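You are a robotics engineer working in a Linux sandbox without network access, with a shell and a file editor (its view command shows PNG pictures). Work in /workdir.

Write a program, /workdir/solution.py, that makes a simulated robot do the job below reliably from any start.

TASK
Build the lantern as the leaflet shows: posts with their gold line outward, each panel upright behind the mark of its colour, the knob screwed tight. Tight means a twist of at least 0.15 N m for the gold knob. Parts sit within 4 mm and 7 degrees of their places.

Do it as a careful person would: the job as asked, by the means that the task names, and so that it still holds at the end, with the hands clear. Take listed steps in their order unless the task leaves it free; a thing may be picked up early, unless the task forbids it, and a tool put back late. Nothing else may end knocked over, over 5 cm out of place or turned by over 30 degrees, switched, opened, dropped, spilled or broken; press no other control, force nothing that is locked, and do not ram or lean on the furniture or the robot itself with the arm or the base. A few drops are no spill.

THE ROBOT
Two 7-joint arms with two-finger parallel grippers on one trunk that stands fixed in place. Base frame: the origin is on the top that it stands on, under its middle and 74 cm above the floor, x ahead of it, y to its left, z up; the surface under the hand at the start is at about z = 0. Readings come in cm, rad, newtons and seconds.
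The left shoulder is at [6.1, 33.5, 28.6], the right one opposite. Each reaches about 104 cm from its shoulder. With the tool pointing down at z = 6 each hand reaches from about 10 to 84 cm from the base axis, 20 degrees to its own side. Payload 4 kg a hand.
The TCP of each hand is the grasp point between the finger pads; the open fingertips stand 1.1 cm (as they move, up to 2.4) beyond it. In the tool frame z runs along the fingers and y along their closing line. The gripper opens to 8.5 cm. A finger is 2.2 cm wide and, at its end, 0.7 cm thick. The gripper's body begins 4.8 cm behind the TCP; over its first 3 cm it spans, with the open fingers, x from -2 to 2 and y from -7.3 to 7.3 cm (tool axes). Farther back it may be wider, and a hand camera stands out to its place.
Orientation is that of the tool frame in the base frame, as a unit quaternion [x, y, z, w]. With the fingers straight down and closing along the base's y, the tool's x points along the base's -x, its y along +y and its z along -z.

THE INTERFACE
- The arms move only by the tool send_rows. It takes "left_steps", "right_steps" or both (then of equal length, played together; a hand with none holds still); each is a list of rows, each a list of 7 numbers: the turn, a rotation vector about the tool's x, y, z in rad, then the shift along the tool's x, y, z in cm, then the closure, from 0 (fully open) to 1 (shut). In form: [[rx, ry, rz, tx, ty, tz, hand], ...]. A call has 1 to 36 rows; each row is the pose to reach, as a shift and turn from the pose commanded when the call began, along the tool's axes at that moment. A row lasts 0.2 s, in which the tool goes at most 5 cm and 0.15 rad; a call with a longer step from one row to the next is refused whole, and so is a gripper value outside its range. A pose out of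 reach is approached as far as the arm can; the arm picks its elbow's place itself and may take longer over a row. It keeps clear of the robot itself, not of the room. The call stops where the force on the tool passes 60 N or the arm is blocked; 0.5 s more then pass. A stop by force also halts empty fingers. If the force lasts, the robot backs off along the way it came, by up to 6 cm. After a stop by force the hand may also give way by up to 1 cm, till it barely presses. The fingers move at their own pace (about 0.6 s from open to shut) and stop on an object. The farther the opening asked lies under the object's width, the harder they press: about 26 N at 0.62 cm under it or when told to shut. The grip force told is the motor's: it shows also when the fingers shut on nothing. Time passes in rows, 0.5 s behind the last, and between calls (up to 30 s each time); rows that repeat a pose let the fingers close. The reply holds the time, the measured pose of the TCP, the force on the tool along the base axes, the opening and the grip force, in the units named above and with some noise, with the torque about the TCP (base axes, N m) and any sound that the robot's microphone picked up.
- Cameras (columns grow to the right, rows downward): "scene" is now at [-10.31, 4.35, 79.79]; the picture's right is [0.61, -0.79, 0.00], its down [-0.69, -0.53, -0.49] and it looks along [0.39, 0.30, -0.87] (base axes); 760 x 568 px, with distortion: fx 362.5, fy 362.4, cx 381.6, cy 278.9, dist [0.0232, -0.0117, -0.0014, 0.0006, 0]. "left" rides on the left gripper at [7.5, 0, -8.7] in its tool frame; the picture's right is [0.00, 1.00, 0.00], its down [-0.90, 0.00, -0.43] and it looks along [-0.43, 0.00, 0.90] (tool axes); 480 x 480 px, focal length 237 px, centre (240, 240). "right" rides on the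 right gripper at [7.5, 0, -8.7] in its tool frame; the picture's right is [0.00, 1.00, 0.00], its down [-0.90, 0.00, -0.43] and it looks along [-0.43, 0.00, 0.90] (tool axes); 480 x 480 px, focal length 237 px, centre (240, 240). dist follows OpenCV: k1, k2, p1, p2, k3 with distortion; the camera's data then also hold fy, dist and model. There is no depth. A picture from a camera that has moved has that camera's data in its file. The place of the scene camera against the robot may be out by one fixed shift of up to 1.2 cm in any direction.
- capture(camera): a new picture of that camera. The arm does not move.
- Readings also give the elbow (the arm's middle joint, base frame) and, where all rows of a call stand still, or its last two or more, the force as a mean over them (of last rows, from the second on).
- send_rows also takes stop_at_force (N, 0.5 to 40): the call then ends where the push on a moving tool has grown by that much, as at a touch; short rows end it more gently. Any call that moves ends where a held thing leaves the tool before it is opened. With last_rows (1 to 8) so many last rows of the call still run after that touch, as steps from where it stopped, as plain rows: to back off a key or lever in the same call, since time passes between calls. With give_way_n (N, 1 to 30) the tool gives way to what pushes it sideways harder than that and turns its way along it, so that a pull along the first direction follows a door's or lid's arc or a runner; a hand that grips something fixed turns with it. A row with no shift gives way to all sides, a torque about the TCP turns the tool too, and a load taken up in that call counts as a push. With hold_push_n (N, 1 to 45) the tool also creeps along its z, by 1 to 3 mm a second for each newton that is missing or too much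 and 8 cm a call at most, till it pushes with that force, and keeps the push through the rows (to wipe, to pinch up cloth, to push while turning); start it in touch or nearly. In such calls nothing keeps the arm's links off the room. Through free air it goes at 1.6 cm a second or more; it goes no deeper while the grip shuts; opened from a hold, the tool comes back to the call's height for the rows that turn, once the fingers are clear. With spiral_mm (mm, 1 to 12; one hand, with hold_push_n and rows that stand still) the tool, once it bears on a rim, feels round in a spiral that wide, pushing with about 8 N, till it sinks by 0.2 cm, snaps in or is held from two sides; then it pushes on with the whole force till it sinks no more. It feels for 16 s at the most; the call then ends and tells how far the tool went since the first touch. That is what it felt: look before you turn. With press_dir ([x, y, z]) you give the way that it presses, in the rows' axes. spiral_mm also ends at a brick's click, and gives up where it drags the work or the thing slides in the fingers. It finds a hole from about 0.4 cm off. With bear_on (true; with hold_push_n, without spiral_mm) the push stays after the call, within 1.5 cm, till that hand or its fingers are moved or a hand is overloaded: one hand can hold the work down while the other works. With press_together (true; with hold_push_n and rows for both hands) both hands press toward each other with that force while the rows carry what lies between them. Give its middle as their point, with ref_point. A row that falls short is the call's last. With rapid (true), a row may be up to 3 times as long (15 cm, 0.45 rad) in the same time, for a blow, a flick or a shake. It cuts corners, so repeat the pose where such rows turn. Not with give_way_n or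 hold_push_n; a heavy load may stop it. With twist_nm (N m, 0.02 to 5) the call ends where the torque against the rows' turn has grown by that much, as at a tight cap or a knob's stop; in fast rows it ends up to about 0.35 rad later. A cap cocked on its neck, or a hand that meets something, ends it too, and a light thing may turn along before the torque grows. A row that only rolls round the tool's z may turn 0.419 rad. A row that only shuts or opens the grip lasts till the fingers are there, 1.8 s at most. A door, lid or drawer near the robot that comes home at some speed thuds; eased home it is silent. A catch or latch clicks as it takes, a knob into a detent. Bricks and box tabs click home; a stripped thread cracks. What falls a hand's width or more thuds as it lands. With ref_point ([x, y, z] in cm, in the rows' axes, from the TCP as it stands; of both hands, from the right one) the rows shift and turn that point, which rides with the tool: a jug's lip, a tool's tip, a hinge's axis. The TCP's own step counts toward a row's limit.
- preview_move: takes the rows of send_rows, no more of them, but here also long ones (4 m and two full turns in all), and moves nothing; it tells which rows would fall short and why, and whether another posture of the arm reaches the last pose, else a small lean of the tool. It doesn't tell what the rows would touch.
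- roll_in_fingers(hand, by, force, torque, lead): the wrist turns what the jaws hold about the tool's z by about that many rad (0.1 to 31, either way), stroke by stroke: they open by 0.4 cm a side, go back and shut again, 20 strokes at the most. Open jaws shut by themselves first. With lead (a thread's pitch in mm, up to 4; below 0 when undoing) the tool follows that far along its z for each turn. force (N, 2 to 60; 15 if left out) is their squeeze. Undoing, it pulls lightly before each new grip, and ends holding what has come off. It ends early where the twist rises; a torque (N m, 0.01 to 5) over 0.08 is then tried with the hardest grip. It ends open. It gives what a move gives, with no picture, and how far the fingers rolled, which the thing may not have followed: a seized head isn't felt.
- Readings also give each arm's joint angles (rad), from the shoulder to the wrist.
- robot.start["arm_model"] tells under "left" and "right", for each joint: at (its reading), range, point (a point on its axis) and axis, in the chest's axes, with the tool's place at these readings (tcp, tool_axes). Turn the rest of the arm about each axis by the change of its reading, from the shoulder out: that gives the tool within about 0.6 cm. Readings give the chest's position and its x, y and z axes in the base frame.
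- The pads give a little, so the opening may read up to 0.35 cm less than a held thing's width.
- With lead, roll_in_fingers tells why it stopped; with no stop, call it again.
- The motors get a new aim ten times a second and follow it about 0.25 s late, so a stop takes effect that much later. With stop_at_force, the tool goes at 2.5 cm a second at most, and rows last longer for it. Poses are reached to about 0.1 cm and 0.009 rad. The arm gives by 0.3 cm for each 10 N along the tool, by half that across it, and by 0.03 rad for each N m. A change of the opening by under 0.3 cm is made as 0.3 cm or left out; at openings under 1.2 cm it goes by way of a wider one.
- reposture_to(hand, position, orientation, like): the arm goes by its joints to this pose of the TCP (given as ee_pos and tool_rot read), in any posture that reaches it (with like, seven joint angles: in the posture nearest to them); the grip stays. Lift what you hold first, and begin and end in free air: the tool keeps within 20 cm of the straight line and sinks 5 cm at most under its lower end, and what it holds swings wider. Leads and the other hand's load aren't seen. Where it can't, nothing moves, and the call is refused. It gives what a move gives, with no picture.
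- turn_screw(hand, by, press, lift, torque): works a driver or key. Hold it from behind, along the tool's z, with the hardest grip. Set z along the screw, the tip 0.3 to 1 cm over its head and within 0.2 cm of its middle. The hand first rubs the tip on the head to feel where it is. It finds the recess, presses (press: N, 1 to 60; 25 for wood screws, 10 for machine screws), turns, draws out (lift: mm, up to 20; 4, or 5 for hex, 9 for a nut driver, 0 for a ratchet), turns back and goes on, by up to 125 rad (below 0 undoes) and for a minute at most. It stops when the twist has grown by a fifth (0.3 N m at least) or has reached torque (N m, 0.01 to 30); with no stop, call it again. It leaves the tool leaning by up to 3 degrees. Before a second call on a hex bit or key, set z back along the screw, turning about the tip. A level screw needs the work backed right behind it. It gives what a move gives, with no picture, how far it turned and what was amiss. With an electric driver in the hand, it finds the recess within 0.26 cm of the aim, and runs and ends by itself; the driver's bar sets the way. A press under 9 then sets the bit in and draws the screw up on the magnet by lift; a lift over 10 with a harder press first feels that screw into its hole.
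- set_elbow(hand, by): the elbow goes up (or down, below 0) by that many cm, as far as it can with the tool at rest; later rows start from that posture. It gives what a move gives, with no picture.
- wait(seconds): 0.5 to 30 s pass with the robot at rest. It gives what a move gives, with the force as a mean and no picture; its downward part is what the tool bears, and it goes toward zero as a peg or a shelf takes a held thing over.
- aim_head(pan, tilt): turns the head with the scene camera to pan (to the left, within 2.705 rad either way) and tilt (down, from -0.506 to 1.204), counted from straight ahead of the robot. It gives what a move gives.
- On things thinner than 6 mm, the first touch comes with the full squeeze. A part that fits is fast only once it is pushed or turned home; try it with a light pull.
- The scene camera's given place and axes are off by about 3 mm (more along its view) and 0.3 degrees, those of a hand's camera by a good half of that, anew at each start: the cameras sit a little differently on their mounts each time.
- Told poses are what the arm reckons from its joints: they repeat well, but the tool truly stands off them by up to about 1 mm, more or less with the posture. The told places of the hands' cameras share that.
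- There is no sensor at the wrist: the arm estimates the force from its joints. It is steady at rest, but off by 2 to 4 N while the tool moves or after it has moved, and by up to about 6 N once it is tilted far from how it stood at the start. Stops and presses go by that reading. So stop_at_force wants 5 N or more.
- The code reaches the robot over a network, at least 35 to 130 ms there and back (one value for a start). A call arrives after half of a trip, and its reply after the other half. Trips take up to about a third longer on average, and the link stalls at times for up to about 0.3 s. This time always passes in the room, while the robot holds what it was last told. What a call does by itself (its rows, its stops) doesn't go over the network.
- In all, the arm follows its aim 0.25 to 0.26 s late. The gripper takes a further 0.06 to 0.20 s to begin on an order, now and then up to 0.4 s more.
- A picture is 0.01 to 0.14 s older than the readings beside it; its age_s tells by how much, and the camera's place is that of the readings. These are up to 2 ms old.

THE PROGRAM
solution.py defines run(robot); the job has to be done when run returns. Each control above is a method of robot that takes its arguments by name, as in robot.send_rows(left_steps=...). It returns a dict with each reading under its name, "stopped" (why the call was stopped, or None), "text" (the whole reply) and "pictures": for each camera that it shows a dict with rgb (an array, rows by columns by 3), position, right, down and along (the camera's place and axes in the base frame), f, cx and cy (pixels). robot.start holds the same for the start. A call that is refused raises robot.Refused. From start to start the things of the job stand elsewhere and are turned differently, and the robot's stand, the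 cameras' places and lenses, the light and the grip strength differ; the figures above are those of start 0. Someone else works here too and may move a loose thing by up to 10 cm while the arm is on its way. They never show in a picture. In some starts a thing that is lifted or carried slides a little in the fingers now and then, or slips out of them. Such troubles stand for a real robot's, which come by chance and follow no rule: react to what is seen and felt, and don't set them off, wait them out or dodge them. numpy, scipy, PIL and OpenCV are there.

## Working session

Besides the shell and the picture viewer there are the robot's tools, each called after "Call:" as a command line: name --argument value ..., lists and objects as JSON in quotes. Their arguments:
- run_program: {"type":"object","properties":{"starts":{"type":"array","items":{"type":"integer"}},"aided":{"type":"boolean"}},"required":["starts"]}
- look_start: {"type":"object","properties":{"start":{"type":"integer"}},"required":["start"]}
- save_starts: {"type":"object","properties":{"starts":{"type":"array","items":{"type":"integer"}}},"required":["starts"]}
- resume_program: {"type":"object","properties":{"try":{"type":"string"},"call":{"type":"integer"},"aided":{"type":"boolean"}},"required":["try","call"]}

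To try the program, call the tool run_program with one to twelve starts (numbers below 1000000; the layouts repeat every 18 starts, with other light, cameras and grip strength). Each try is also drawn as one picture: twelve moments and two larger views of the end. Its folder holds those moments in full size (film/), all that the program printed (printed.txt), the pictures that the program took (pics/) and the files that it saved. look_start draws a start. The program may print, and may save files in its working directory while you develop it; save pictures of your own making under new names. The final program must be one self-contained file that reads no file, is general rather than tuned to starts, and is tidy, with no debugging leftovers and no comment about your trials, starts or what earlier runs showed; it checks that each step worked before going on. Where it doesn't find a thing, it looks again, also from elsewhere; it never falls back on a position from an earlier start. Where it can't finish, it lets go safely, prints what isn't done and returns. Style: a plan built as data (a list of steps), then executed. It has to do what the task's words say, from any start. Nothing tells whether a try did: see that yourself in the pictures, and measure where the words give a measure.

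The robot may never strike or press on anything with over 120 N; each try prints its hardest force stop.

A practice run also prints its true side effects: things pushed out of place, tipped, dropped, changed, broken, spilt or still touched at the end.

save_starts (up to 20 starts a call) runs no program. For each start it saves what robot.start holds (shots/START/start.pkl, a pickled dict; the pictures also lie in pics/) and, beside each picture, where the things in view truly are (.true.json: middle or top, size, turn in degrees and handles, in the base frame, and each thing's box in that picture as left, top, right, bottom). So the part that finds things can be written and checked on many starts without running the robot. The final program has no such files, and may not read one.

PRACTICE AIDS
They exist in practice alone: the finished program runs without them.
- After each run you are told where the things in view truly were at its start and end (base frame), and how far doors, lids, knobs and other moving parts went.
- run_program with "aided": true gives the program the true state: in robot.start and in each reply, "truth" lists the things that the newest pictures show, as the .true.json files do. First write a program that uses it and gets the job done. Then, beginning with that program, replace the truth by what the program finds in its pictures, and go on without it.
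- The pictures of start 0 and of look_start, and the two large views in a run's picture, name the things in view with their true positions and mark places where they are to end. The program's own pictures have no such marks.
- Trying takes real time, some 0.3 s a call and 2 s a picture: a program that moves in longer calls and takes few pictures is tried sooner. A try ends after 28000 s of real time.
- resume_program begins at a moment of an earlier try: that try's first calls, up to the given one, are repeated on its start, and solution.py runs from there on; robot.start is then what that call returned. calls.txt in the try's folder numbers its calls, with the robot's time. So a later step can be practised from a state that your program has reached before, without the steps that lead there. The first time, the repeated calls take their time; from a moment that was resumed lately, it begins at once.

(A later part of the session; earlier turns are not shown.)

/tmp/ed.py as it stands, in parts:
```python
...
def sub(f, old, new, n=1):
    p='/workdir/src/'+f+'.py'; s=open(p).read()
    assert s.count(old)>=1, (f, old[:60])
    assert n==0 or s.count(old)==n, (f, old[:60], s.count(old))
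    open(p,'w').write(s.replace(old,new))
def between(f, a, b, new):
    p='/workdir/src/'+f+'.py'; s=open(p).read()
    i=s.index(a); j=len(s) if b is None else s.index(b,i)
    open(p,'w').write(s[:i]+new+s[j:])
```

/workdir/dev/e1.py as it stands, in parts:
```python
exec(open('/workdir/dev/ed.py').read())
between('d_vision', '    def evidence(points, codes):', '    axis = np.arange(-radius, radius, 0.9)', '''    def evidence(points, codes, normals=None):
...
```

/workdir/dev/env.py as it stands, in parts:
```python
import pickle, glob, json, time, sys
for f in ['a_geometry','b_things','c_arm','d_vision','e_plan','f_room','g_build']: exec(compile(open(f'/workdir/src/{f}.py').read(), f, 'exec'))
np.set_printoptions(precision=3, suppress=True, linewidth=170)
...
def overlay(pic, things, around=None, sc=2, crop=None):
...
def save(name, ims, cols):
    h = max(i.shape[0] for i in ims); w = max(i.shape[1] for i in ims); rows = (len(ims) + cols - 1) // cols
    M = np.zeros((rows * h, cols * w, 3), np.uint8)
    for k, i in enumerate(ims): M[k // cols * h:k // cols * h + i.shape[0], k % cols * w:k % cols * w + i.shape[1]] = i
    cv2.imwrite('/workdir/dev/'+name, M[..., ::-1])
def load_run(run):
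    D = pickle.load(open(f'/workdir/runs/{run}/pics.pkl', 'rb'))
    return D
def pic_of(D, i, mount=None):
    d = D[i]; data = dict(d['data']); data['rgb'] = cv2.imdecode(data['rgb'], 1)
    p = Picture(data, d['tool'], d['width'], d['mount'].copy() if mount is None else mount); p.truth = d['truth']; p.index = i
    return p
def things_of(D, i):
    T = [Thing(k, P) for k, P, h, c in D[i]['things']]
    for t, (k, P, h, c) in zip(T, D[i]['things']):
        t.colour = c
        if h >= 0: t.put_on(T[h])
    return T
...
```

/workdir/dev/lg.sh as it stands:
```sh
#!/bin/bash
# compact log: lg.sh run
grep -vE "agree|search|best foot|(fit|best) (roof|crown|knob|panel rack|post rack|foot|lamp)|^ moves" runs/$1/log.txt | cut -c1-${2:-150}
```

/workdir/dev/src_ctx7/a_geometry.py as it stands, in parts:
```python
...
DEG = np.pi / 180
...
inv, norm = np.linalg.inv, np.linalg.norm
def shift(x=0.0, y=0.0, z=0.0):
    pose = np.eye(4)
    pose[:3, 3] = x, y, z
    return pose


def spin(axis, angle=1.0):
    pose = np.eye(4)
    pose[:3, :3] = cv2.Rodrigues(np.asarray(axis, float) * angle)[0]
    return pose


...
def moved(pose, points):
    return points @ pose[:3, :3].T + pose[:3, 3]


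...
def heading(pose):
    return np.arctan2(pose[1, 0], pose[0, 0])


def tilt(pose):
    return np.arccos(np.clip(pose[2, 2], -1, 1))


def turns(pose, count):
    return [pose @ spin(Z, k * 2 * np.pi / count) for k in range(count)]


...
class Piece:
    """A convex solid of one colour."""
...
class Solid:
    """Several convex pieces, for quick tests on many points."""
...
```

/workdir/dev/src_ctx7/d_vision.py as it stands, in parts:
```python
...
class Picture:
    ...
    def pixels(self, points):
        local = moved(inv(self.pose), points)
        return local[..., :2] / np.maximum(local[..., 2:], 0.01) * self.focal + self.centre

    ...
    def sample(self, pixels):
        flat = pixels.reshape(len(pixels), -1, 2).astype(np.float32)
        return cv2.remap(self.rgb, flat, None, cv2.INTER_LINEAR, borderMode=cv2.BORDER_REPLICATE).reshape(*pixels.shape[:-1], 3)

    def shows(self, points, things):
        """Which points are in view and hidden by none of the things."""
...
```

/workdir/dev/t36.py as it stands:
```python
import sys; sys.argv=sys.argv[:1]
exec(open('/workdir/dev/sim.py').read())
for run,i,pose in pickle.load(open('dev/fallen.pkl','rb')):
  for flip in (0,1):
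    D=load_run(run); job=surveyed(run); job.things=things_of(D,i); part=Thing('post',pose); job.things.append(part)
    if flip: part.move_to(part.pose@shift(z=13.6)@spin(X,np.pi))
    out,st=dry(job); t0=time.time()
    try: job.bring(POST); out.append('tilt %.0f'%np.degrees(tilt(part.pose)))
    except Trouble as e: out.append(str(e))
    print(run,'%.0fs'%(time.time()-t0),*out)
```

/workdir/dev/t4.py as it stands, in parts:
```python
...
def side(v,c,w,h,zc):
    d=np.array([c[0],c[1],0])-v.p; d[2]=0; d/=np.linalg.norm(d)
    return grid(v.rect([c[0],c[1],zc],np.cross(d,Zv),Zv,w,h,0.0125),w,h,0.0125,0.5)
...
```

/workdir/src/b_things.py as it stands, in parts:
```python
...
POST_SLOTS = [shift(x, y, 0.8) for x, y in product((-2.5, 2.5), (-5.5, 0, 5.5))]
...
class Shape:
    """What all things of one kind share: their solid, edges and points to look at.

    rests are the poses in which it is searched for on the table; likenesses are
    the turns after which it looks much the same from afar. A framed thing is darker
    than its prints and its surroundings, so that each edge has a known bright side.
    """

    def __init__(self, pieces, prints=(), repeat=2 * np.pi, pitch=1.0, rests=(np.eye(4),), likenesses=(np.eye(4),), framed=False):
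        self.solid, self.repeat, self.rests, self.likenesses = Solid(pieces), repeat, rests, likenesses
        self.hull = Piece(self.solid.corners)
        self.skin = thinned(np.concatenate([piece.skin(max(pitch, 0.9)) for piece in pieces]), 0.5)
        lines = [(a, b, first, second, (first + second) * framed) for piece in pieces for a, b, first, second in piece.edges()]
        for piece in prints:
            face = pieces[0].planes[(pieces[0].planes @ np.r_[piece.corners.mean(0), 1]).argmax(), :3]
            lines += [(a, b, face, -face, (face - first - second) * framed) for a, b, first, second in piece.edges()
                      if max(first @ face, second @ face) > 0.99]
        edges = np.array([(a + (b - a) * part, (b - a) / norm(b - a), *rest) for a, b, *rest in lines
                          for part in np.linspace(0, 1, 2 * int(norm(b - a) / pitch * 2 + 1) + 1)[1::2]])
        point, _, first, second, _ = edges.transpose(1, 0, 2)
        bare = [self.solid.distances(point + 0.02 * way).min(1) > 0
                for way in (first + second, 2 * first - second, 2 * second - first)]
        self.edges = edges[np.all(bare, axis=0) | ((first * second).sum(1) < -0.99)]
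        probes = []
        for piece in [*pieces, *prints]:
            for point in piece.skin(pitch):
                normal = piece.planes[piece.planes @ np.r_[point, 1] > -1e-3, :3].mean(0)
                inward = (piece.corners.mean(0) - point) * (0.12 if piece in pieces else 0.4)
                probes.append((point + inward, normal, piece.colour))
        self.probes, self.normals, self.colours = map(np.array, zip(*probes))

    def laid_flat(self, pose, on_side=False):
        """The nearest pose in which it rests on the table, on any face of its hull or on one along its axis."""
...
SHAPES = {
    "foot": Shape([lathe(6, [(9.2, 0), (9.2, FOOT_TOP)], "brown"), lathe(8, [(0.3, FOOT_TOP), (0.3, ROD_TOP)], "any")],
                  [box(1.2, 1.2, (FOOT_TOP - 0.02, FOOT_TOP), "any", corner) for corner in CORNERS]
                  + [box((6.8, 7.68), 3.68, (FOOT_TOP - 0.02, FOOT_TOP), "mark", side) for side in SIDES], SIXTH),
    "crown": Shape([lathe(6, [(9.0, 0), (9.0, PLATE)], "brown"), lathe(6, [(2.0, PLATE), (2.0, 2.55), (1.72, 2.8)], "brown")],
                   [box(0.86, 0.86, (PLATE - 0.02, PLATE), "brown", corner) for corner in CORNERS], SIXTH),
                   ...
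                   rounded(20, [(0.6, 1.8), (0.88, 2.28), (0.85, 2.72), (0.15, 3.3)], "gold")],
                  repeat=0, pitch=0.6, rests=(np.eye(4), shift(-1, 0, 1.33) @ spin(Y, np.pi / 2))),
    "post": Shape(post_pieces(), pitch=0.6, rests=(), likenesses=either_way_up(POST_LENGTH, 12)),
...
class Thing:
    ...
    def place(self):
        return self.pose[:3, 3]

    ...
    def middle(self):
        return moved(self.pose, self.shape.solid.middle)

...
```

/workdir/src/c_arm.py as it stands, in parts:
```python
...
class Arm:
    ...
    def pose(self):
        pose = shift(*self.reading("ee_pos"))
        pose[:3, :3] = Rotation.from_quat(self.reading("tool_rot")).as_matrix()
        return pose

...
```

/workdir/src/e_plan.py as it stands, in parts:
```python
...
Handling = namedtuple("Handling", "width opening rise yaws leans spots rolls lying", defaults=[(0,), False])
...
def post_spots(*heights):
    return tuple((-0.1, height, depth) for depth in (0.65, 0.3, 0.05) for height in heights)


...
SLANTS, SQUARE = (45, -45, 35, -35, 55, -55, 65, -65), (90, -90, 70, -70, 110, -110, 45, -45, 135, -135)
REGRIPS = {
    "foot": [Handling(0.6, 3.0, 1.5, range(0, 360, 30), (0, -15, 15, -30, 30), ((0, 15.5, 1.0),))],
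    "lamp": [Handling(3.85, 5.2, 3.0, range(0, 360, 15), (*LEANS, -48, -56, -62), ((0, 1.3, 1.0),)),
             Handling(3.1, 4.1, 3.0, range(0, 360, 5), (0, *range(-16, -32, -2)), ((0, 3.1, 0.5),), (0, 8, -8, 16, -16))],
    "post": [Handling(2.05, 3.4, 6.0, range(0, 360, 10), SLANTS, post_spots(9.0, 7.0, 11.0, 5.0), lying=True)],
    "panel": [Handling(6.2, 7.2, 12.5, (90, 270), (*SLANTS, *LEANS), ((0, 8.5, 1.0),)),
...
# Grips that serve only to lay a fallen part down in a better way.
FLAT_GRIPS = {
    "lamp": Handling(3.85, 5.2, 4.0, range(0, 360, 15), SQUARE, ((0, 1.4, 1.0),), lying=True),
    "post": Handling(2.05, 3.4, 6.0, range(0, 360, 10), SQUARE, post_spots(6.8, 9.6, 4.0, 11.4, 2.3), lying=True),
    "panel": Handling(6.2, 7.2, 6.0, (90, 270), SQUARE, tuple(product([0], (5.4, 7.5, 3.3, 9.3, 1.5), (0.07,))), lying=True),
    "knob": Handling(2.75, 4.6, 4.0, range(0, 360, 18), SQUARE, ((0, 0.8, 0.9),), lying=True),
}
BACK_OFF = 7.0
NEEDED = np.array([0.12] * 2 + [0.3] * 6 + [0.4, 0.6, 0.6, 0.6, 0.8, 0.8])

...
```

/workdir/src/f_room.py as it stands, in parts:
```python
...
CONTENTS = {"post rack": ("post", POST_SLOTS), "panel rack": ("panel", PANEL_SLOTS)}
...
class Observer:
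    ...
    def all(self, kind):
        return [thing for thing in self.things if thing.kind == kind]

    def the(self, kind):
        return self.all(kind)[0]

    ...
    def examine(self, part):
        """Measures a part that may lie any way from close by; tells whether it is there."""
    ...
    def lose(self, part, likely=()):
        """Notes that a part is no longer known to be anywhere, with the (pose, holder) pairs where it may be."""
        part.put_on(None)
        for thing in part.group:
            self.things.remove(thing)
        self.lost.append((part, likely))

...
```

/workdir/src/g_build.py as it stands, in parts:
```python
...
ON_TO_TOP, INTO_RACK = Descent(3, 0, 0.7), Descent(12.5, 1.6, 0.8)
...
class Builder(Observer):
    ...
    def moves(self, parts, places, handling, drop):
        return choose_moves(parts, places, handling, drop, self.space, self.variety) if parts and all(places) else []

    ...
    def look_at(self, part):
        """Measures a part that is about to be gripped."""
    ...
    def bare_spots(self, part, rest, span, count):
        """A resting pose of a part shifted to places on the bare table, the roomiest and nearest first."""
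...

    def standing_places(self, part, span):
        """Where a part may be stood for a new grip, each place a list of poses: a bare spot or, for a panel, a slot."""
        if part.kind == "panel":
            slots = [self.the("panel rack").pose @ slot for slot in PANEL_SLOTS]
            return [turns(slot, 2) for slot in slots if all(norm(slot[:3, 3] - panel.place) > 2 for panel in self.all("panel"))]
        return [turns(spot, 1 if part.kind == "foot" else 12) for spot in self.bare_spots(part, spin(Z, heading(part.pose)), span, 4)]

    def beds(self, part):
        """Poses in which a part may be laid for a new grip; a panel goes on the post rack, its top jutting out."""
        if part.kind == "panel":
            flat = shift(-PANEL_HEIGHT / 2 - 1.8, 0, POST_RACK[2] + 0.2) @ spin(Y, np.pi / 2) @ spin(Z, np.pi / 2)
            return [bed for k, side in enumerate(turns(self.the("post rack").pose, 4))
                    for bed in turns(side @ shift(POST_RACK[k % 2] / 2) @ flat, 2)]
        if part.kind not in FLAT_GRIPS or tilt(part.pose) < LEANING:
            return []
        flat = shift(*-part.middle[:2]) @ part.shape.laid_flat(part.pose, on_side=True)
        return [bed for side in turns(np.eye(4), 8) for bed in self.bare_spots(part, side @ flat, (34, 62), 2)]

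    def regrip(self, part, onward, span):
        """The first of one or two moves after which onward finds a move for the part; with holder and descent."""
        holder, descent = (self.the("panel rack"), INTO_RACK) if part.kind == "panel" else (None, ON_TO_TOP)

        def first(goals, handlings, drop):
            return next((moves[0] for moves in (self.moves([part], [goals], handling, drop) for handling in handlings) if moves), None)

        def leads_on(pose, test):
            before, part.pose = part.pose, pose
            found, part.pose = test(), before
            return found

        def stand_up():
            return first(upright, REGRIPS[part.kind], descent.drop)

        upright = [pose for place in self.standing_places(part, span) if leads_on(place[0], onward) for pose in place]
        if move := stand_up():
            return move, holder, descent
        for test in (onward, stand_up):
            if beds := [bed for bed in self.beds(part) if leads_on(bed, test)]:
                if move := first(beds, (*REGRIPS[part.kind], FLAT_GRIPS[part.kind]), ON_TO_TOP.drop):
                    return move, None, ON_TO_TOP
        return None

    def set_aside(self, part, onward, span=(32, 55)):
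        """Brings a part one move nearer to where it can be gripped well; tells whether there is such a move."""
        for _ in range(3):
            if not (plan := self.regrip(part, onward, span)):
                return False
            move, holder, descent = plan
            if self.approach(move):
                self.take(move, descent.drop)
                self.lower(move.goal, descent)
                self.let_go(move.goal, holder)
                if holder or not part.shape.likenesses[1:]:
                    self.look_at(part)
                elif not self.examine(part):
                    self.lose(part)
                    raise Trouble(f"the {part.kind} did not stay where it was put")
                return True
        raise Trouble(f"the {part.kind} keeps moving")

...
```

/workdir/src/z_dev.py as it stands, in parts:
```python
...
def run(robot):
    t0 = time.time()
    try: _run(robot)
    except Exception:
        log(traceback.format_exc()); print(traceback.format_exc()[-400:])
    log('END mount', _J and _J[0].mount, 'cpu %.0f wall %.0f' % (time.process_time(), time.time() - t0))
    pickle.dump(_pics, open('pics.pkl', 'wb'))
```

```bash
cd /workdir; ps aux --sort=-rss | head -5 | cut -c1-160; free -m; df -h /workdir | tail -1; du -sh runs; tail -2 /tmp/s1.txt | cut -c1-330; ls runs | grep 028; ls runs/028_start59; dev/lg.sh 028_start59 | tail -22; grep END runs/028*/log.txt
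```

```text
USER       PID %CPU %MEM    VSZ   RSS TTY      STAT START   TIME COMMAND
root         1  0.8  0.3  66872 14564 ?        S<Ll 16:34   3:29 /process_api --firecracker-init --addr 0.0.0.0:2024 --max-ws-buffer-size 32768 --block-local-co
agent     4216  0.0  0.1   7112  4236 ?        R    23:08   0:00 ps aux --sort=-rss
agent      445  0.0  0.0   6352  3568 ?        Ss   16:35   0:01 bash /dev/fd/3
               total        used        free      shared  buff/cache   available
Mem:            3984         337        3298          13         588        3647
Swap:              0           0           0
/dev/vda        252G  7.1G   75G   9% /
5.2G	runs
020_start7 r=52 43s 70 36 34 la9@-24 [ASIDE lamp True by 28 tilt 0] la4@40 po3@-10 po3@-10 po3@-18 po3@-18 po3@-10 po4@-10 pa3@-10 pa3@10 pa3@-10 pa4@18 pa5@25 pa6@25 cr2@-12 ro3@12 kn2@0
021_start8 r=52 29s 65 35 32 la4@40 po2@-18 po3@0 po3@0 po3@-18 po3@-18 po3@-18 pa3@10 pa3@18 pa4@-10 pa6@18 pa6@25 pa7@32 cr3@-24 ro3@12 kn2@0
028_start54
028_start55
028_start56
028_start57
028_start58
028_start59
028_start60
028_start61
028_start62
028_start63
028_start64
028_start65
calls.txt
film
film.png
log.txt
pics
printed.txt
solution.py
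EXAMINE #153 post
  fit post [51, 52] s0.54 d [0.05 0.11 0.01] [9 -1 36] z 1.08 T [0.13 0.13 -0.17] yaw 179.5 tilt 90/89
  best post [51, 52] [1.19 1.19 1.18] d [-0.19 0.01 13.74] [1260 2876 26] z 1.15 T [0.15 -0.06 -0.23] yaw -0.3 tilt 90/90
  fit post [51, 52] s0.75 d [0.05 -0.27 -0.00] [5 0 119] z 0.91 T [0.02 0.03 0.05] yaw -0.4 tilt 90/90
ASSEMBLE #161 post
SET_ASIDE #161 post
  fit post [53, 54] s0.71 d [0.06 -0.04 0.05] [1 2 -0] z 0.96 T [-0.02 0.12 0.02] yaw -0.4 tilt 90/90
  best post [53, 54] [0.71] d [0.00 -0.00 -0.00] [0 0 0] z 0.96 T [-0.02 0.12 0.02] yaw -0.5 tilt 90/90
  best post [53, 54] [0.71 0.56 0.48] d [0.00 -0.00 0.00] [0 0 -0] z 0.96 T [-0.02 0.12 0.02] yaw -0.5 tilt 90/90
  pinch post t464 w 1.67 lean -65
LOWER #176
  best post [56] [0.50 0.43 0.34] d [-4.41 4.97 -0.44] [-442 1641 1210] z 3.06 T [-0.03 5.95 -0.06] yaw 3.8 tilt 1/1
   #182 send t486 [46.37 65.97 5.03] e [0.03 0.02 0.81] F [0 2 1] w 1.63 TOUCH
EXAMINE #185 post
  fit post [59, 60] s0.29 d [-0.62 -0.73 0.05] [-74 51 -142] z 0.05 T [0.61 -6.66 -5.93] yaw -78.1 tilt 90/5
  best post [59, 60] [0.56 0.51 0.51] d [-0.04 0.03 13.63] [3002 924 -20] z 13.62 T [0.56 -6.55 -5.97] yaw -112.3 tilt 90/174
  fit post [59, 60] s0.26 d [-0.04 -0.00 0.04] [9 4 -38] z 13.59 T [0.60 -6.52 -5.94] yaw -114.5 tilt 90/175
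  TROUBLE set_aside the post did not stay where it was put
  TROUBLE assemble the post did not stay where it was put
RECOVER #194
FIND_LOST #211 post
  best post [66, 67] [] d [0.00 0.00 -0.00] [0 0 0] z 13.59 T [0.60 -6.52 -5.94] yaw -114.5 tilt 90/175
runs/028_start54/log.txt:END mount [ 0.103  0.215 -0.252  0.004  0.003  0.001] cpu 391 wall 3247
runs/028_start56/log.txt:END mount [ 0.021 -0.028 -0.015 -0.003 -0.001 -0.001] cpu 341 wall 3007
runs/028_start58/log.txt:END mount [-0.128  0.019 -0.06   0.001  0.002  0.001] cpu 402 wall 3240
runs/028_start60/log.txt:END mount [ 0.033  0.072 -0.321  0.001  0.003  0.001] cpu 425 wall 2997
runs/028_start64/log.txt:END mount [ 0.08  -0.009 -0.297 -0.    -0.001 -0.001] cpu 320 wall 2972
runs/028_start65/log.txt:END mount [ 0.114  0.125  0.349  0.001 -0.001 -0.001] cpu 341 wall 3038
```

```bash
cd /workdir; for s in 55 57 61 62 63; do echo "== $s: $(ls runs/028_start$s | tr '\n' ' ')"; tail -2 runs/028_start$s/log.txt 2>/dev/null | cut -c1-150; done; tail -3 runs/028_start59/calls.txt; cat runs/028_start59/printed.txt; dmesg 2>/dev/null | tail -5; ls -la runs/028_start54 | head -12
```

```text
== 55: log.txt pics printed.txt solution.py 
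  fit foot [131, 132] s0.78 d [-0.07 -0.03 0.00] [0 0 -53] z 0.00 T [0.01 -0.13 0.05] yaw -0.2 tilt 0/0
  best foot [131, 132] [0.61 0.61] d [0.02 0.03 0.00] [0 0 1] z 0.00 T [-0.03 -0.13 0.05] yaw -0.3 tilt 0/0
== 57: log.txt pics printed.txt solution.py 
  best foot [146, 147] [0.77 0.42 0.41] d [-0.00 -0.00 0.00] [0 0 -0] z 0.00 T [-0.02 0.09 0.05] yaw 0.2 tilt 0/0
LOWER #656
== 61: log.txt pics printed.txt solution.py 
  search foot 0.55 [55.3 49.8 0.0]
  fit foot [149, 150] s0.70 d [-0.08 -0.21 0.00] [0 0 9] z 0.00 T [0.08 0.03 0.05] yaw 0.5 tilt 0/0
== 62: log.txt pics printed.txt solution.py 
  best panel [124, 125] [0.76 0.76 0.47] d [-0.00 0.00 -0.00] [-11 0 -1] z 0.60 T [0.09 0.04 0.01] yaw 0.3 tilt 3/3
  pinch panel t1460 w 6.16 lean 32
== 63: log.txt pics printed.txt solution.py 
ASSEMBLE #472 panel
 moves panel ['3.5@18', '4.4@25'] q [-0.30 0.41 0.00 2.14 0.15 0.85 0.31] [-0.42 0.74 0.00 1.28 -0.35 1.08 -1.64] 0.9s
218 585.8 s capture
219 599.2 s reposture_to
220 599.3 s capture
set post 2: the part slipped out of the fingers
set post 2: the post did not stay where it was put
total 76476
drwxr-xr-x  4 agent agent     4096 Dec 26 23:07 .
drwxr-xr-x 86 agent agent     4096 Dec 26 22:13 ..
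-rw-r--r--  1 agent agent    17677 Jan  1  1970 calls.txt
drwxr-xr-x  2 agent agent     4096 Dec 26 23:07 film
-rw-r--r--  1 agent agent  1236772 Jan  1  1970 film.png
-rw-r--r--  1 agent agent    53558 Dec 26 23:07 log.txt
drwxr-xr-x  2 agent agent    20480 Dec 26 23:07 pics
-rw-r--r--  1 agent agent 76851003 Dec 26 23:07 pics.pkl
-rw-r--r--  1 agent agent       22 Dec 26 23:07 printed.txt
-rw-r--r--  1 agent agent    99161 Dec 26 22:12 solution.py
```

```bash
cd /workdir; grep -vE "agree|best foot|(fit|best) (roof|crown|panel rack|post rack|foot|lamp)" runs/028_start60/log.txt | awk '/^SCREW_KNOB/{p=1} p' | cut -c1-160 | head -64
```

```text
SCREW_KNOB #578 knob
SET_ASIDE #578 knob
 moves knob ['2.2@0'] q [-0.30 0.65 0.40 2.14 -0.57 0.45 -0.67] [-0.31 0.51 0.00 1.44 -0.00 1.18 -0.24] 0.4s
 moves knob ['2.9@0'] q [-0.53 0.65 0.40 2.16 -0.59 0.44 2.20] [-0.31 0.51 0.00 1.44 0.00 1.18 2.38] 0.3s
 moves knob ['4.9@-45'] q [-1.15 0.97 0.00 1.69 -0.49 1.19 -0.31] [-1.49 0.93 -0.40 2.05 -0.65 0.67 2.60] 0.8s
  fit knob [156, 157] s0.19 d [0.00 0.01 0.16] [-17 -0 0] z 1.33 
  search knob 0.81 [41.5 55.1 1.3]
  fit knob [156, 157] s0.48 d [0.00 0.05 0.16] [114 0 -0] z 1.33 
  fit knob [156, 157] s0.36 d [0.00 0.37 0.43] [-38 -0 0] z 1.33 
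  fit knob [156, 157] s0.40 d [0.00 -0.01 -0.14] [-43 -0 0] z 1.33 
  fit knob [156, 157] s0.53 d [-0.27 -0.12 0.00] [-0 0 -0] z -0.00 
  fit knob [156, 157] s0.26 d [0.00 -0.01 -0.13] [23 -0 -0] z 1.33 
  best knob [156, 157] [0.49 0.00] d [0.00 0.01 0.01] [5 -0 -0] z 1.33 
  best knob [156, 157] [0.49 0.48 0.39] d [0.00 0.00 -0.01] [4 0 -0] z 1.33 
 moves knob ['2.0@0'] q [-0.56 0.64 0.00 2.09 -0.00 0.42 -1.26] [-0.31 0.51 0.00 1.44 0.00 1.18 0.28] 0.4s
 moves knob ['1.6@0'] q [-0.67 0.81 0.00 1.61 0.00 0.72 0.42] [-0.31 0.51 0.00 1.44 0.00 1.18 2.38] 0.2s
 moves knob ['4.8@-45'] q [-1.14 0.91 0.00 1.89 -0.95 0.95 -0.39] [-1.45 0.93 -0.40 2.02 -0.69 0.67 2.58] 0.6s
  fit knob [158, 159] s0.32 d [0.00 -0.02 0.16] [-30 0 0] z 1.33 
  search knob 0.87 [41.2 55.6 1.3]
  fit knob [158, 159] s0.37 d [0.00 -0.07 0.03] [-37 0 0] z 1.33 
  fit knob [158, 159] s0.32 d [0.01 -0.03 0.00] [-0 -0 -10] z -0.00 
  best knob [158, 159] [0.40 0.37] d [0.00 0.31 -0.21] [173 -0 0] z 1.33 
  best knob [158, 159] [0.37 0.36 0.33] d [0.00 -0.00 -0.06] [0 0 -0] z 1.33 
  TROUBLE set_aside the knob is not where it was
  TROUBLE screw_knob the knob is not where it was
RECOVER #591
  search foot 0.90 [51.7 48.0 0.0]
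FIND_LOST #607 knob
  best knob [169, 170] [0.54] d [-0.48 -0.07 -0.04] [2 -1 0] z 1.81 
  search knob 0.71 [40.9 55.8 1.3]
  fit knob [169, 170] s0.54 d [0.00 -0.07 -0.04] [-62 0 0] z 1.33 
  fit knob [169, 170] s0.51 d [-0.02 -0.14 -0.00] [0 -0 5] z 0.00 
  fit knob [169, 170] s0.50 d [0.00 0.05 -0.34] [7 -0 -0] z 1.33 
  fit knob [169, 170] s0.48 d [0.00 -0.02 0.20] [-106 0 0] z 1.33 
SCREW_KNOB #616 knob
SET_ASIDE #616 knob
 moves knob ['1.9@0'] q [-0.71 0.66 0.00 2.02 0.00 0.46 0.25] [-0.31 0.51 0.00 1.44 0.00 1.19 2.38] 0.3s
 moves knob ['5.5@-45'] q [-1.19 0.88 0.00 2.05 -1.18 0.85 -0.28] [-1.18 0.99 0.00 1.64 -0.62 1.18 2.72] 0.5s
  fit knob [171, 172] s0.40 d [0.00 0.03 0.19] [-1 0 0] z 1.35 
  search knob 0.87 [41.4 55.5 1.3]
  fit knob [171, 172] s0.40 d [0.00 -0.19 0.11] [-104 -0 0] z 1.33 
  fit knob [171, 172] s0.34 d [0.08 -0.02 -0.00] [0 -0 11] z -0.00 
  best knob [171, 172] [0.39 0.39] d [-0.02 0.05 0.60] [103 -0 -0] z 1.35 
  best knob [171, 172] [0.45 0.40 0.39] d [0.00 0.01 1.05] [-5 0 0] z 1.35 
 moves knob ['1.9@0'] q [-0.71 0.66 0.00 2.02 0.00 0.46 0.24] [-0.31 0.51 0.00 1.44 0.00 1.19 2.38] 0.3s
 moves knob ['5.4@-45'] q [-1.22 0.88 0.00 2.05 -1.16 0.85 -0.27] [-1.18 0.98 0.00 1.64 -0.63 1.17 2.72] 0.5s
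  fit knob [173, 174] s0.41 d [0.00 -0.02 0.03] [-10 0 0] z 1.35 
  search knob 0.87 [41.5 55.6 1.3]
  fit knob [173, 174] s0.41 d [0.00 -0.05 -0.18] [-109 0 0] z 1.33 
  fit knob [173, 174] s0.38 d [0.26 0.17 -0.00] [-0 -0 -5] z -0.00 
  fit knob [173, 174] s0.30 d [-0.00 -0.24 0.31] [-42 -0 0] z 1.33 
  fit knob [173, 174] s0.26 d [0.00 -0.51 0.44] [-14 0 0] z 1.33 
  best knob [173, 174] [0.43 0.41] d [-0.02 -0.37 1.96] [249 -0 -0] z 1.35 
  best knob [173, 174] [0.43 0.40 0.38] d [-0.00 0.01 -0.01] [-11 0 0] z 1.35 
  pinch knob t1851 w 4.56 lean -45
  TROUBLE set_aside the fingers did not close on the knob as expected
  TROUBLE screw_knob the fingers did not close on the knob as expected
RECOVER #632
  search foot 0.90 [51.6 47.9 0.0]
  fit knob [180, 181] s0.17 d [0.00 -0.43 -0.33] [16 -0 -0] z 1.35 
  search knob 0.82 [43.5 57.5 1.3]
  fit knob [180, 181] s0.88 d [0.00 -0.11 0.19] [-112 0 0] z 1.33 
  fit knob [180, 181] s0.63 d [-0.17 -0.42 -0.00] [0 -0 10] z -0.00 
  fit knob [180, 181] s0.56 d [0.00 -0.34 -0.18] [-97 -0 0] z 1.33 
```

```bash
cd /workdir; cat > dev/t43.py <<'EOF'
exec(open('/workdir/dev/env.py').read())
D=load_run('028_start60'); ims=[]
for i in (156,157,158,167,168,170,173,174):
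    T=things_of(D,i if i not in (167,168,170) else 158); part=[t for t in T if t.kind=='knob'][0]
    p=pic_of(D,i); ims.append(overlay(p,[part] if i in(156,158,173) else None,T,sc=4,crop=(part.middle,45)))
    print(i,[(t['centre'],t['yaw'],t['tilt']) for t in p.truth if 'knob' in t['name']], part.middle)
save('o.png',ims,4)
EOF
python dev/t43.py;  grep -vE "agree|best foot|(fit|best) (roof|crown|panel rack|post rack|foot|lamp)" runs/028_start60/log.txt | awk '/^RECOVER #632/{p=1} p' | cut -c1-160 | sed -n 8,30p
```

```text
156 [] [31.531 55.75   1.33 ]
157 [] [31.531 55.75   1.33 ]
158 [] [40.142 56.291  1.33 ]
167 [] [40.142 56.291  1.33 ]
168 [] [40.142 56.291  1.33 ]
170 [] [40.142 56.291  1.33 ]
173 [] [38.558 57.363  1.353]
174 [] [38.558 57.363  1.353]
  best knob [180, 181] [0.88 0.00] d [0.00 -0.01 -0.00] [-5 0 0] z 1.33 
  best knob [180, 181] [0.88 0.53 0.50] d [0.00 -0.00 -0.00] [-1 0 0] z 1.33 
SCREW_KNOB #649 knob
SET_ASIDE #649 knob
 moves knob ['1.9@0'] q [-0.71 0.66 0.00 2.02 0.00 0.46 2.42] [-0.31 0.51 0.00 1.44 -0.00 1.19 -0.24] 0.2s
 moves knob ['1.8@0'] q [-0.69 0.75 0.00 1.77 -0.00 0.62 -1.79] [-0.31 0.51 0.00 1.44 0.00 1.19 1.86] 0.2s
 moves knob ['3.2@0'] q [0.41 0.63 0.40 2.20 -0.61 0.41 2.20] [-0.31 0.51 0.00 1.44 -0.00 1.19 -0.76] 0.4s
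 moves knob ['8.1@45'] q [-0.10 0.86 0.00 2.25 -1.63 -0.79 0.05] [-1.29 0.90 0.00 1.95 -0.97 0.92 -0.34] 0.8s
 moves knob ['6.2@45'] q [-0.38 1.22 -0.80 1.39 0.45 1.56 2.52] [0.72 0.90 0.00 1.98 0.81 0.95 0.27] 0.5s
 moves knob ['7.9@-45'] q [-0.76 1.19 0.00 1.05 -0.10 1.68 -0.12] [-1.19 0.95 0.00 1.75 -0.96 0.98 2.63] 1.1s
 moves knob ['4.9@-45'] q [-1.06 1.05 0.00 1.43 -0.44 1.36 -0.38] [-1.15 1.00 0.00 1.58 -0.57 1.22 2.72] 0.9s
 moves knob ['5.7@45'] q [-0.83 0.91 -0.40 2.14 -0.75 0.61 2.69] [0.72 0.90 0.00 1.98 0.81 0.95 0.27] 0.6s
 moves knob ['4.8@-45'] q [-1.28 0.90 0.00 1.96 -0.98 0.92 -0.34] [-1.19 0.95 0.00 1.75 -0.96 0.98 2.63] 1.1s
 moves knob ['7.4@45'] q [-1.18 0.86 0.00 2.36 0.98 -0.83 0.10] [-1.19 0.95 0.00 1.75 -0.96 0.98 -0.51] 0.9s
  TROUBLE screw_knob no grip takes the knob off its place
RECOVER #649
  search foot 0.90 [51.8 47.9 0.0]
FIND_LOST #667 knob
  best knob [191, 192] [1.12] d [-0.13 -0.01 0.01] [3 4 0] z 1.46 
SCREW_KNOB #676 knob
SET_ASIDE #676 knob
 moves knob ['2.1@0'] q [-0.71 0.66 0.00 2.02 -0.00 0.46 -2.29] [-0.31 0.51 0.00 1.44 0.00 1.19 1.33] 0.2s
 moves knob ['1.9@0'] q [-0.69 0.75 0.00 1.77 -0.00 0.62 -2.31] [-0.31 0.51 0.00 1.44 0.00 1.19 1.33] 0.2s
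```

View /workdir/dev/o.png

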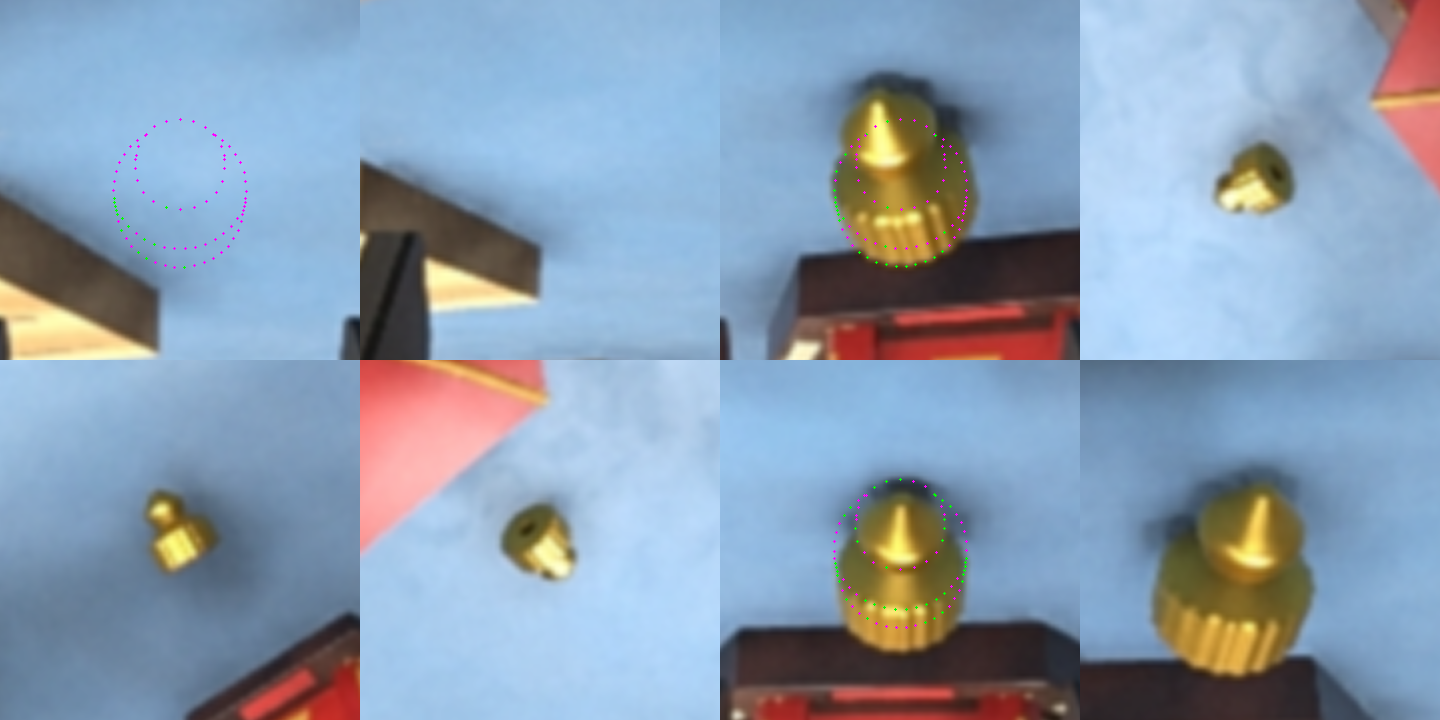

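```bash
cd /workdir; cat > dev/t44.py <<'EOF'
exec(open('/workdir/dev/env.py').read())
D=load_run('028_start60'); ims=[]
for i in range(30,120):
    T=things_of(D,i); rack=[t for t in T if t.kind=='post rack'][0]
    if len(rack.load)>2 or len(ims)>=3: continue
    p=pic_of(D,i)
    if norm(p.pose[:3,3]-rack.place)>32: continue
    for z in (2.2,2.4):
      g=np.stack(np.meshgrid(np.arange(-6,6,.02),np.arange(-9,9,.02),[z]),-1)[:,:,0]
      im=p.sample(p.pixels(moved(rack.pose,g))).astype(np.uint8).copy()
      for s in POST_SLOTS: c=((s[:2,3]+(6,9))*50); cv2.rectangle(im,tuple((c-37.5).astype(int)),tuple((c+37.5).astype(int)),(0,255,0),1)
      cv2.rectangle(im,(int((6-4.75)*50),int((9-7.95)*50)),(int((6+4.75)*50),int((9+7.95)*50)),(0,255,0),1)
      if z==2.2 and p.shows(moved(rack.pose,np.array([[0,0,2.3]])),[]).all(): ims.append(im)
save('o.png',ims,3)
EOF
python dev/t44.py
```

```text
(no output)
```

View /workdir/dev/o.png

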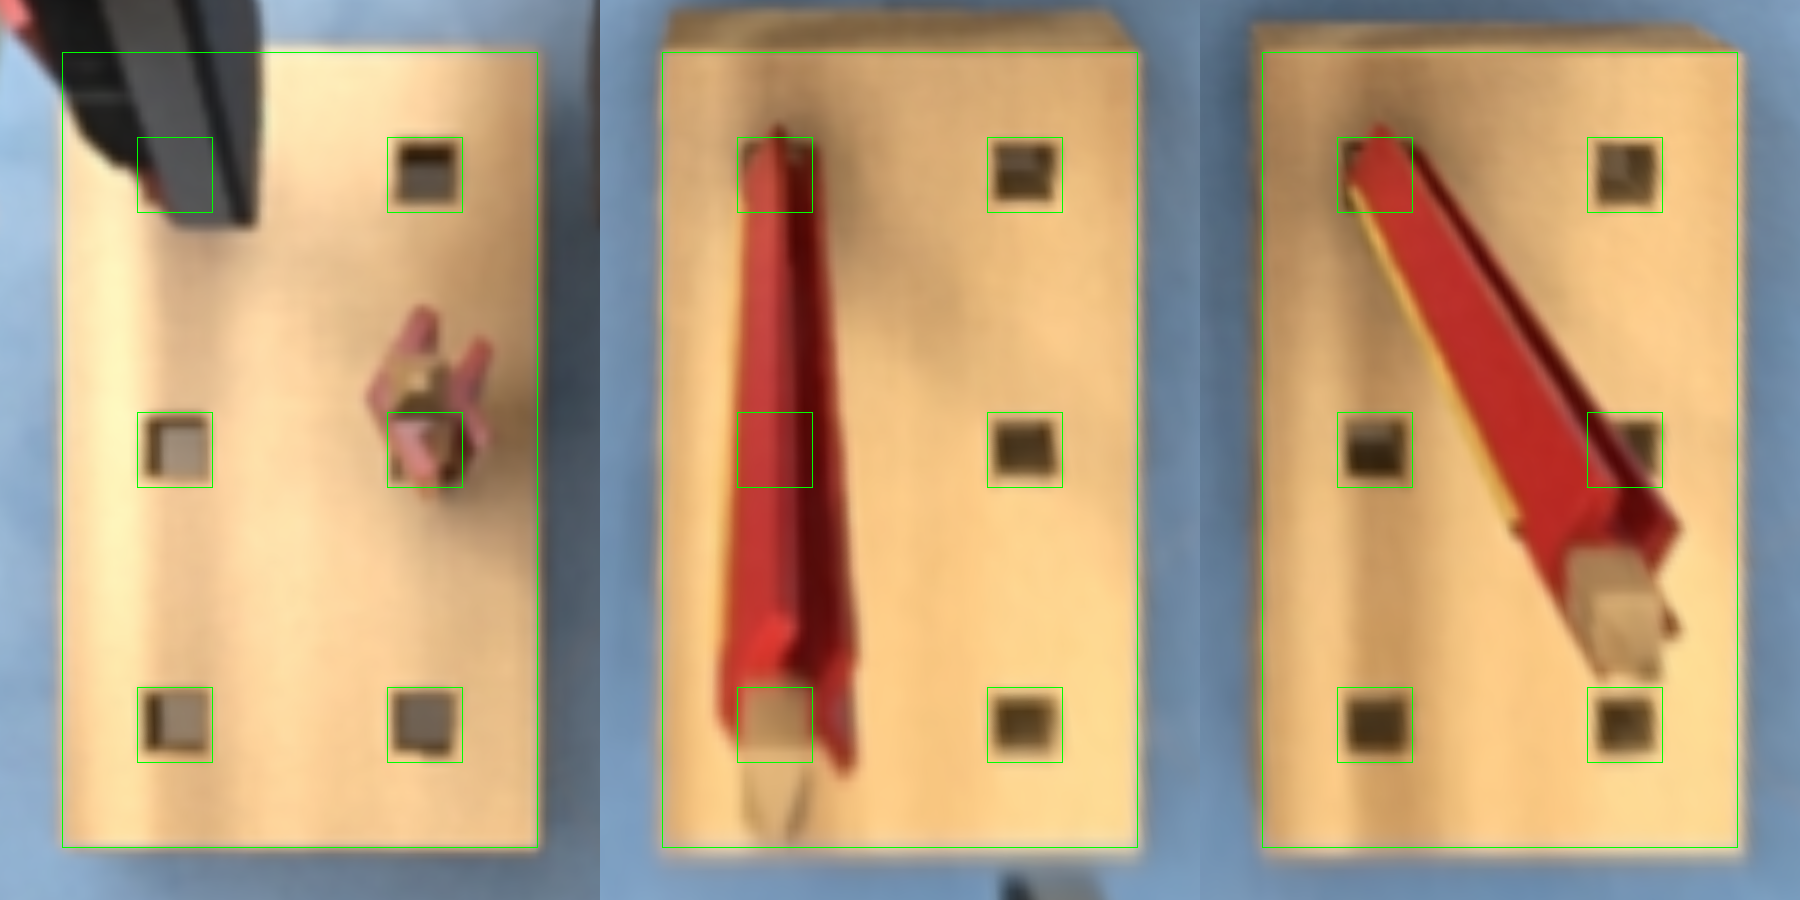

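```bash
cd /workdir; cat > /tmp/e.py <<'EOF'
exec(open('/workdir/dev/ed.py').read())
sub('b_things','''    rests are the poses in which it is searched for on the table; likenesses are
    the turns after which it looks much the same from afar.''','''    rests are the tilts in degrees at which it is searched for on the table; likenesses
    are the turns after which it looks much the same from afar.''')
sub('b_things','''A framed thing is darker
    than its prints and its surroundings, so that each edge has a known bright side.''','''A framed thing is
    darker than its prints and its surroundings, so that each edge has a known bright side.''')
sub('b_things','pitch=1.0, rests=(np.eye(4),), likenesses','pitch=1.0, rests=(0,), likenesses')
sub('b_things','''        self.solid, self.repeat, self.rests, self.likenesses = Solid(pieces), repeat, rests, likenesses
        self.hull = Piece(self.solid.corners)
''','''        self.solid, self.repeat, self.likenesses = Solid(pieces), repeat, likenesses
        self.hull = Piece(self.solid.corners)
        self.rests = [self.laid_flat(spin(Y, rest * DEG) @ shift(z=-self.solid.middle[2])) for rest in rests]
''')
sub('b_things','rests=(np.eye(4), shift(-1, 0, 1.33) @ spin(Y, np.pi / 2))','rests=(0, 90, 111)')
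between('e_plan','FLAT_GRIPS = {','BACK_OFF =','''FLAT_GRIPS = {
    "lamp": [Handling(3.85, 5.2, 4.0, range(0, 360, 15), SQUARE, ((0, 1.4, 1.0),), lying=True)],
    "post": [Handling(2.05, 3.4, 6.0, range(0, 360, 10), SQUARE, post_spots(6.8, 9.6, 4.0, 11.4, 2.3), lying=True)],
    "panel": [Handling(6.2, 7.2, 6.0, (90, 270), SQUARE, tuple(product([0], (5.4, 7.5, 3.3, 9.3, 1.5), (0.07,))), lying=True)],
    "knob": [Handling(2.75, 4.2, 4.0, range(0, 360, 18), SQUARE, ((0, 0.8, 0.9), (0, 0.8, 0.5)), lying=True),
             Handling(3.3, 4.4, 4.0, range(0, 360, 9), (0,), ((0, 1.25, 0.4),), (90, -90))],
}
''')
between('g_build','    def standing_places(self','    def beds(self','''    def stands(self, part, span):
        """Where a part may be stood for a new grip, as (places, holder, descent); each try starts with another."""
        stands = []
        if part.kind != "panel":
            spots = self.bare_spots(part, spin(Z, heading(part.pose)), span, 4)
            stands.append(([turns(spot, 1 if part.kind == "foot" else 12) for spot in spots], None, ON_TO_TOP))
        for rack in self.all(part.kind + " rack"):
            slots = [rack.pose @ slot for slot in CONTENTS[rack.kind][1]]
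            free = [slot for slot in slots if all(norm(slot[:3, 3] - other.place) > 2 for other in self.all(part.kind))]
            stands.append(([[pose] for slot in free for pose in turns(slot, 4 if part.kind == "post" else 2)], rack, INTO_RACK))
        return stands[::-1] if self.variety % 2 else stands

''')
between('g_build','        holder, descent = (self.the("panel rack")','    def set_aside(self','''        def first(goals, handlings, holder, descent):
            found = (self.moves([part], [goals], handling, descent.drop) for handling in handlings)
            return next(((moves[0], holder, descent) for moves in found if moves), None)

        def leads_on(pose, test):
            before, part.pose = part.pose, pose
            found, part.pose = test(), before
            return found

        def stand_up():
            return next(filter(None, (first(goals, REGRIPS[part.kind], *rest) for goals, *rest in stands)), None)

        stands = [([pose for place in places if leads_on(place[0], onward) for pose in place], *rest)
                  for places, *rest in self.stands(part, span)]
        if plan := stand_up():
            return plan
        for test in (onward, stand_up):
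            if beds := [bed for bed in self.beds(part) if leads_on(bed, test)]:
                if plan := first(beds, REGRIPS[part.kind] + FLAT_GRIPS[part.kind], None, ON_TO_TOP):
                    return plan
        return None

''')
sub('g_build','''                if holder or not part.shape.likenesses[1:]:
                    self.look_at(part)
                elif not self.examine(part):
                    self.lose(part)
''','''                if part.kind != "post" and (holder or part.kind != "panel"):
                    self.look_at(part)
                elif not self.examine(part):
                    self.lose(part, [(move.goal, holder)])
''')
EOF
python /tmp/e.py; sed -i "s/'cpu %.0f wall %.0f' % (time.process_time(), time.time() - t0))/'cpu %.0f wall %.0f rss %.0f' % (time.process_time(), time.time() - t0, __import__('resource').getrusage(0).ru_maxrss \/ 1e3))/" src/z_dev.py; grep -n rss src/z_dev.py | cut -c1-60
python - <<'EOF'
exec(open('/workdir/dev/env.py').read())
for k,s in SHAPES.items():
    for r in s.rests: print(k, r[:3,3].round(3), np.degrees(tilt(r)).round(1), r[:2,:3].round(2).ravel())
EOF
sed -i 's/out,st=dry(job); t0=time.time()/out,st=dry(job); t0=time.time(); job.variety=1/' dev/t36.py; python dev/t36.py
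```

```text
98:    log('END mount', _J and _J[0].mount, 'cpu %.0f wall %
foot [0. 0. 0.] 0.0 [1. 0. 0. 0. 1. 0.]
crown [0. 0. 0.] 0.0 [1. 0. 0. 0. 1. 0.]
roof [0. 0. 0.] 0.0 [1. 0. 0. 0. 1. 0.]
lamp [0. 0. 0.] 0.0 [1. 0. 0. 0. 1. 0.]
knob [0. 0. 0.] 0.0 [1. 0. 0. 0. 1. 0.]
knob [-1.65   0.     1.353] 90.0 [0. 0. 1. 0. 1. 0.]
knob [-1.545  0.     1.741] 110.6 [-0.35  0.    0.94 -0.    1.   -0.  ]
post rack [0. 0. 0.] 0.0 [1. 0. 0. 0. 1. 0.]
panel rack [0. 0. 0.] 0.0 [1. 0. 0. 0. 1. 0.]
carton [0. 0. 0.] 0.0 [1. 0. 0. 0. 1. 0.]
leaflet [0. 0. 0.] 0.0 [1. 0. 0. 0. 1. 0.]
025_start39 12s po7@-65 [ASIDE post True by 21 tilt 0] po3@-18 tilt 0
025_start39 15s po9@35 [ASIDE post True by 25 tilt 0] po3@-18 tilt 0
025_start36 114s po9@-45 [ASIDE post True by 27 tilt 90] po4@45 [ASIDE post True by 21 tilt 0] po4@18 tilt 0
025_start36 29s po3@55 [ASIDE post True by 28 tilt 0] po6@10 tilt 0
```

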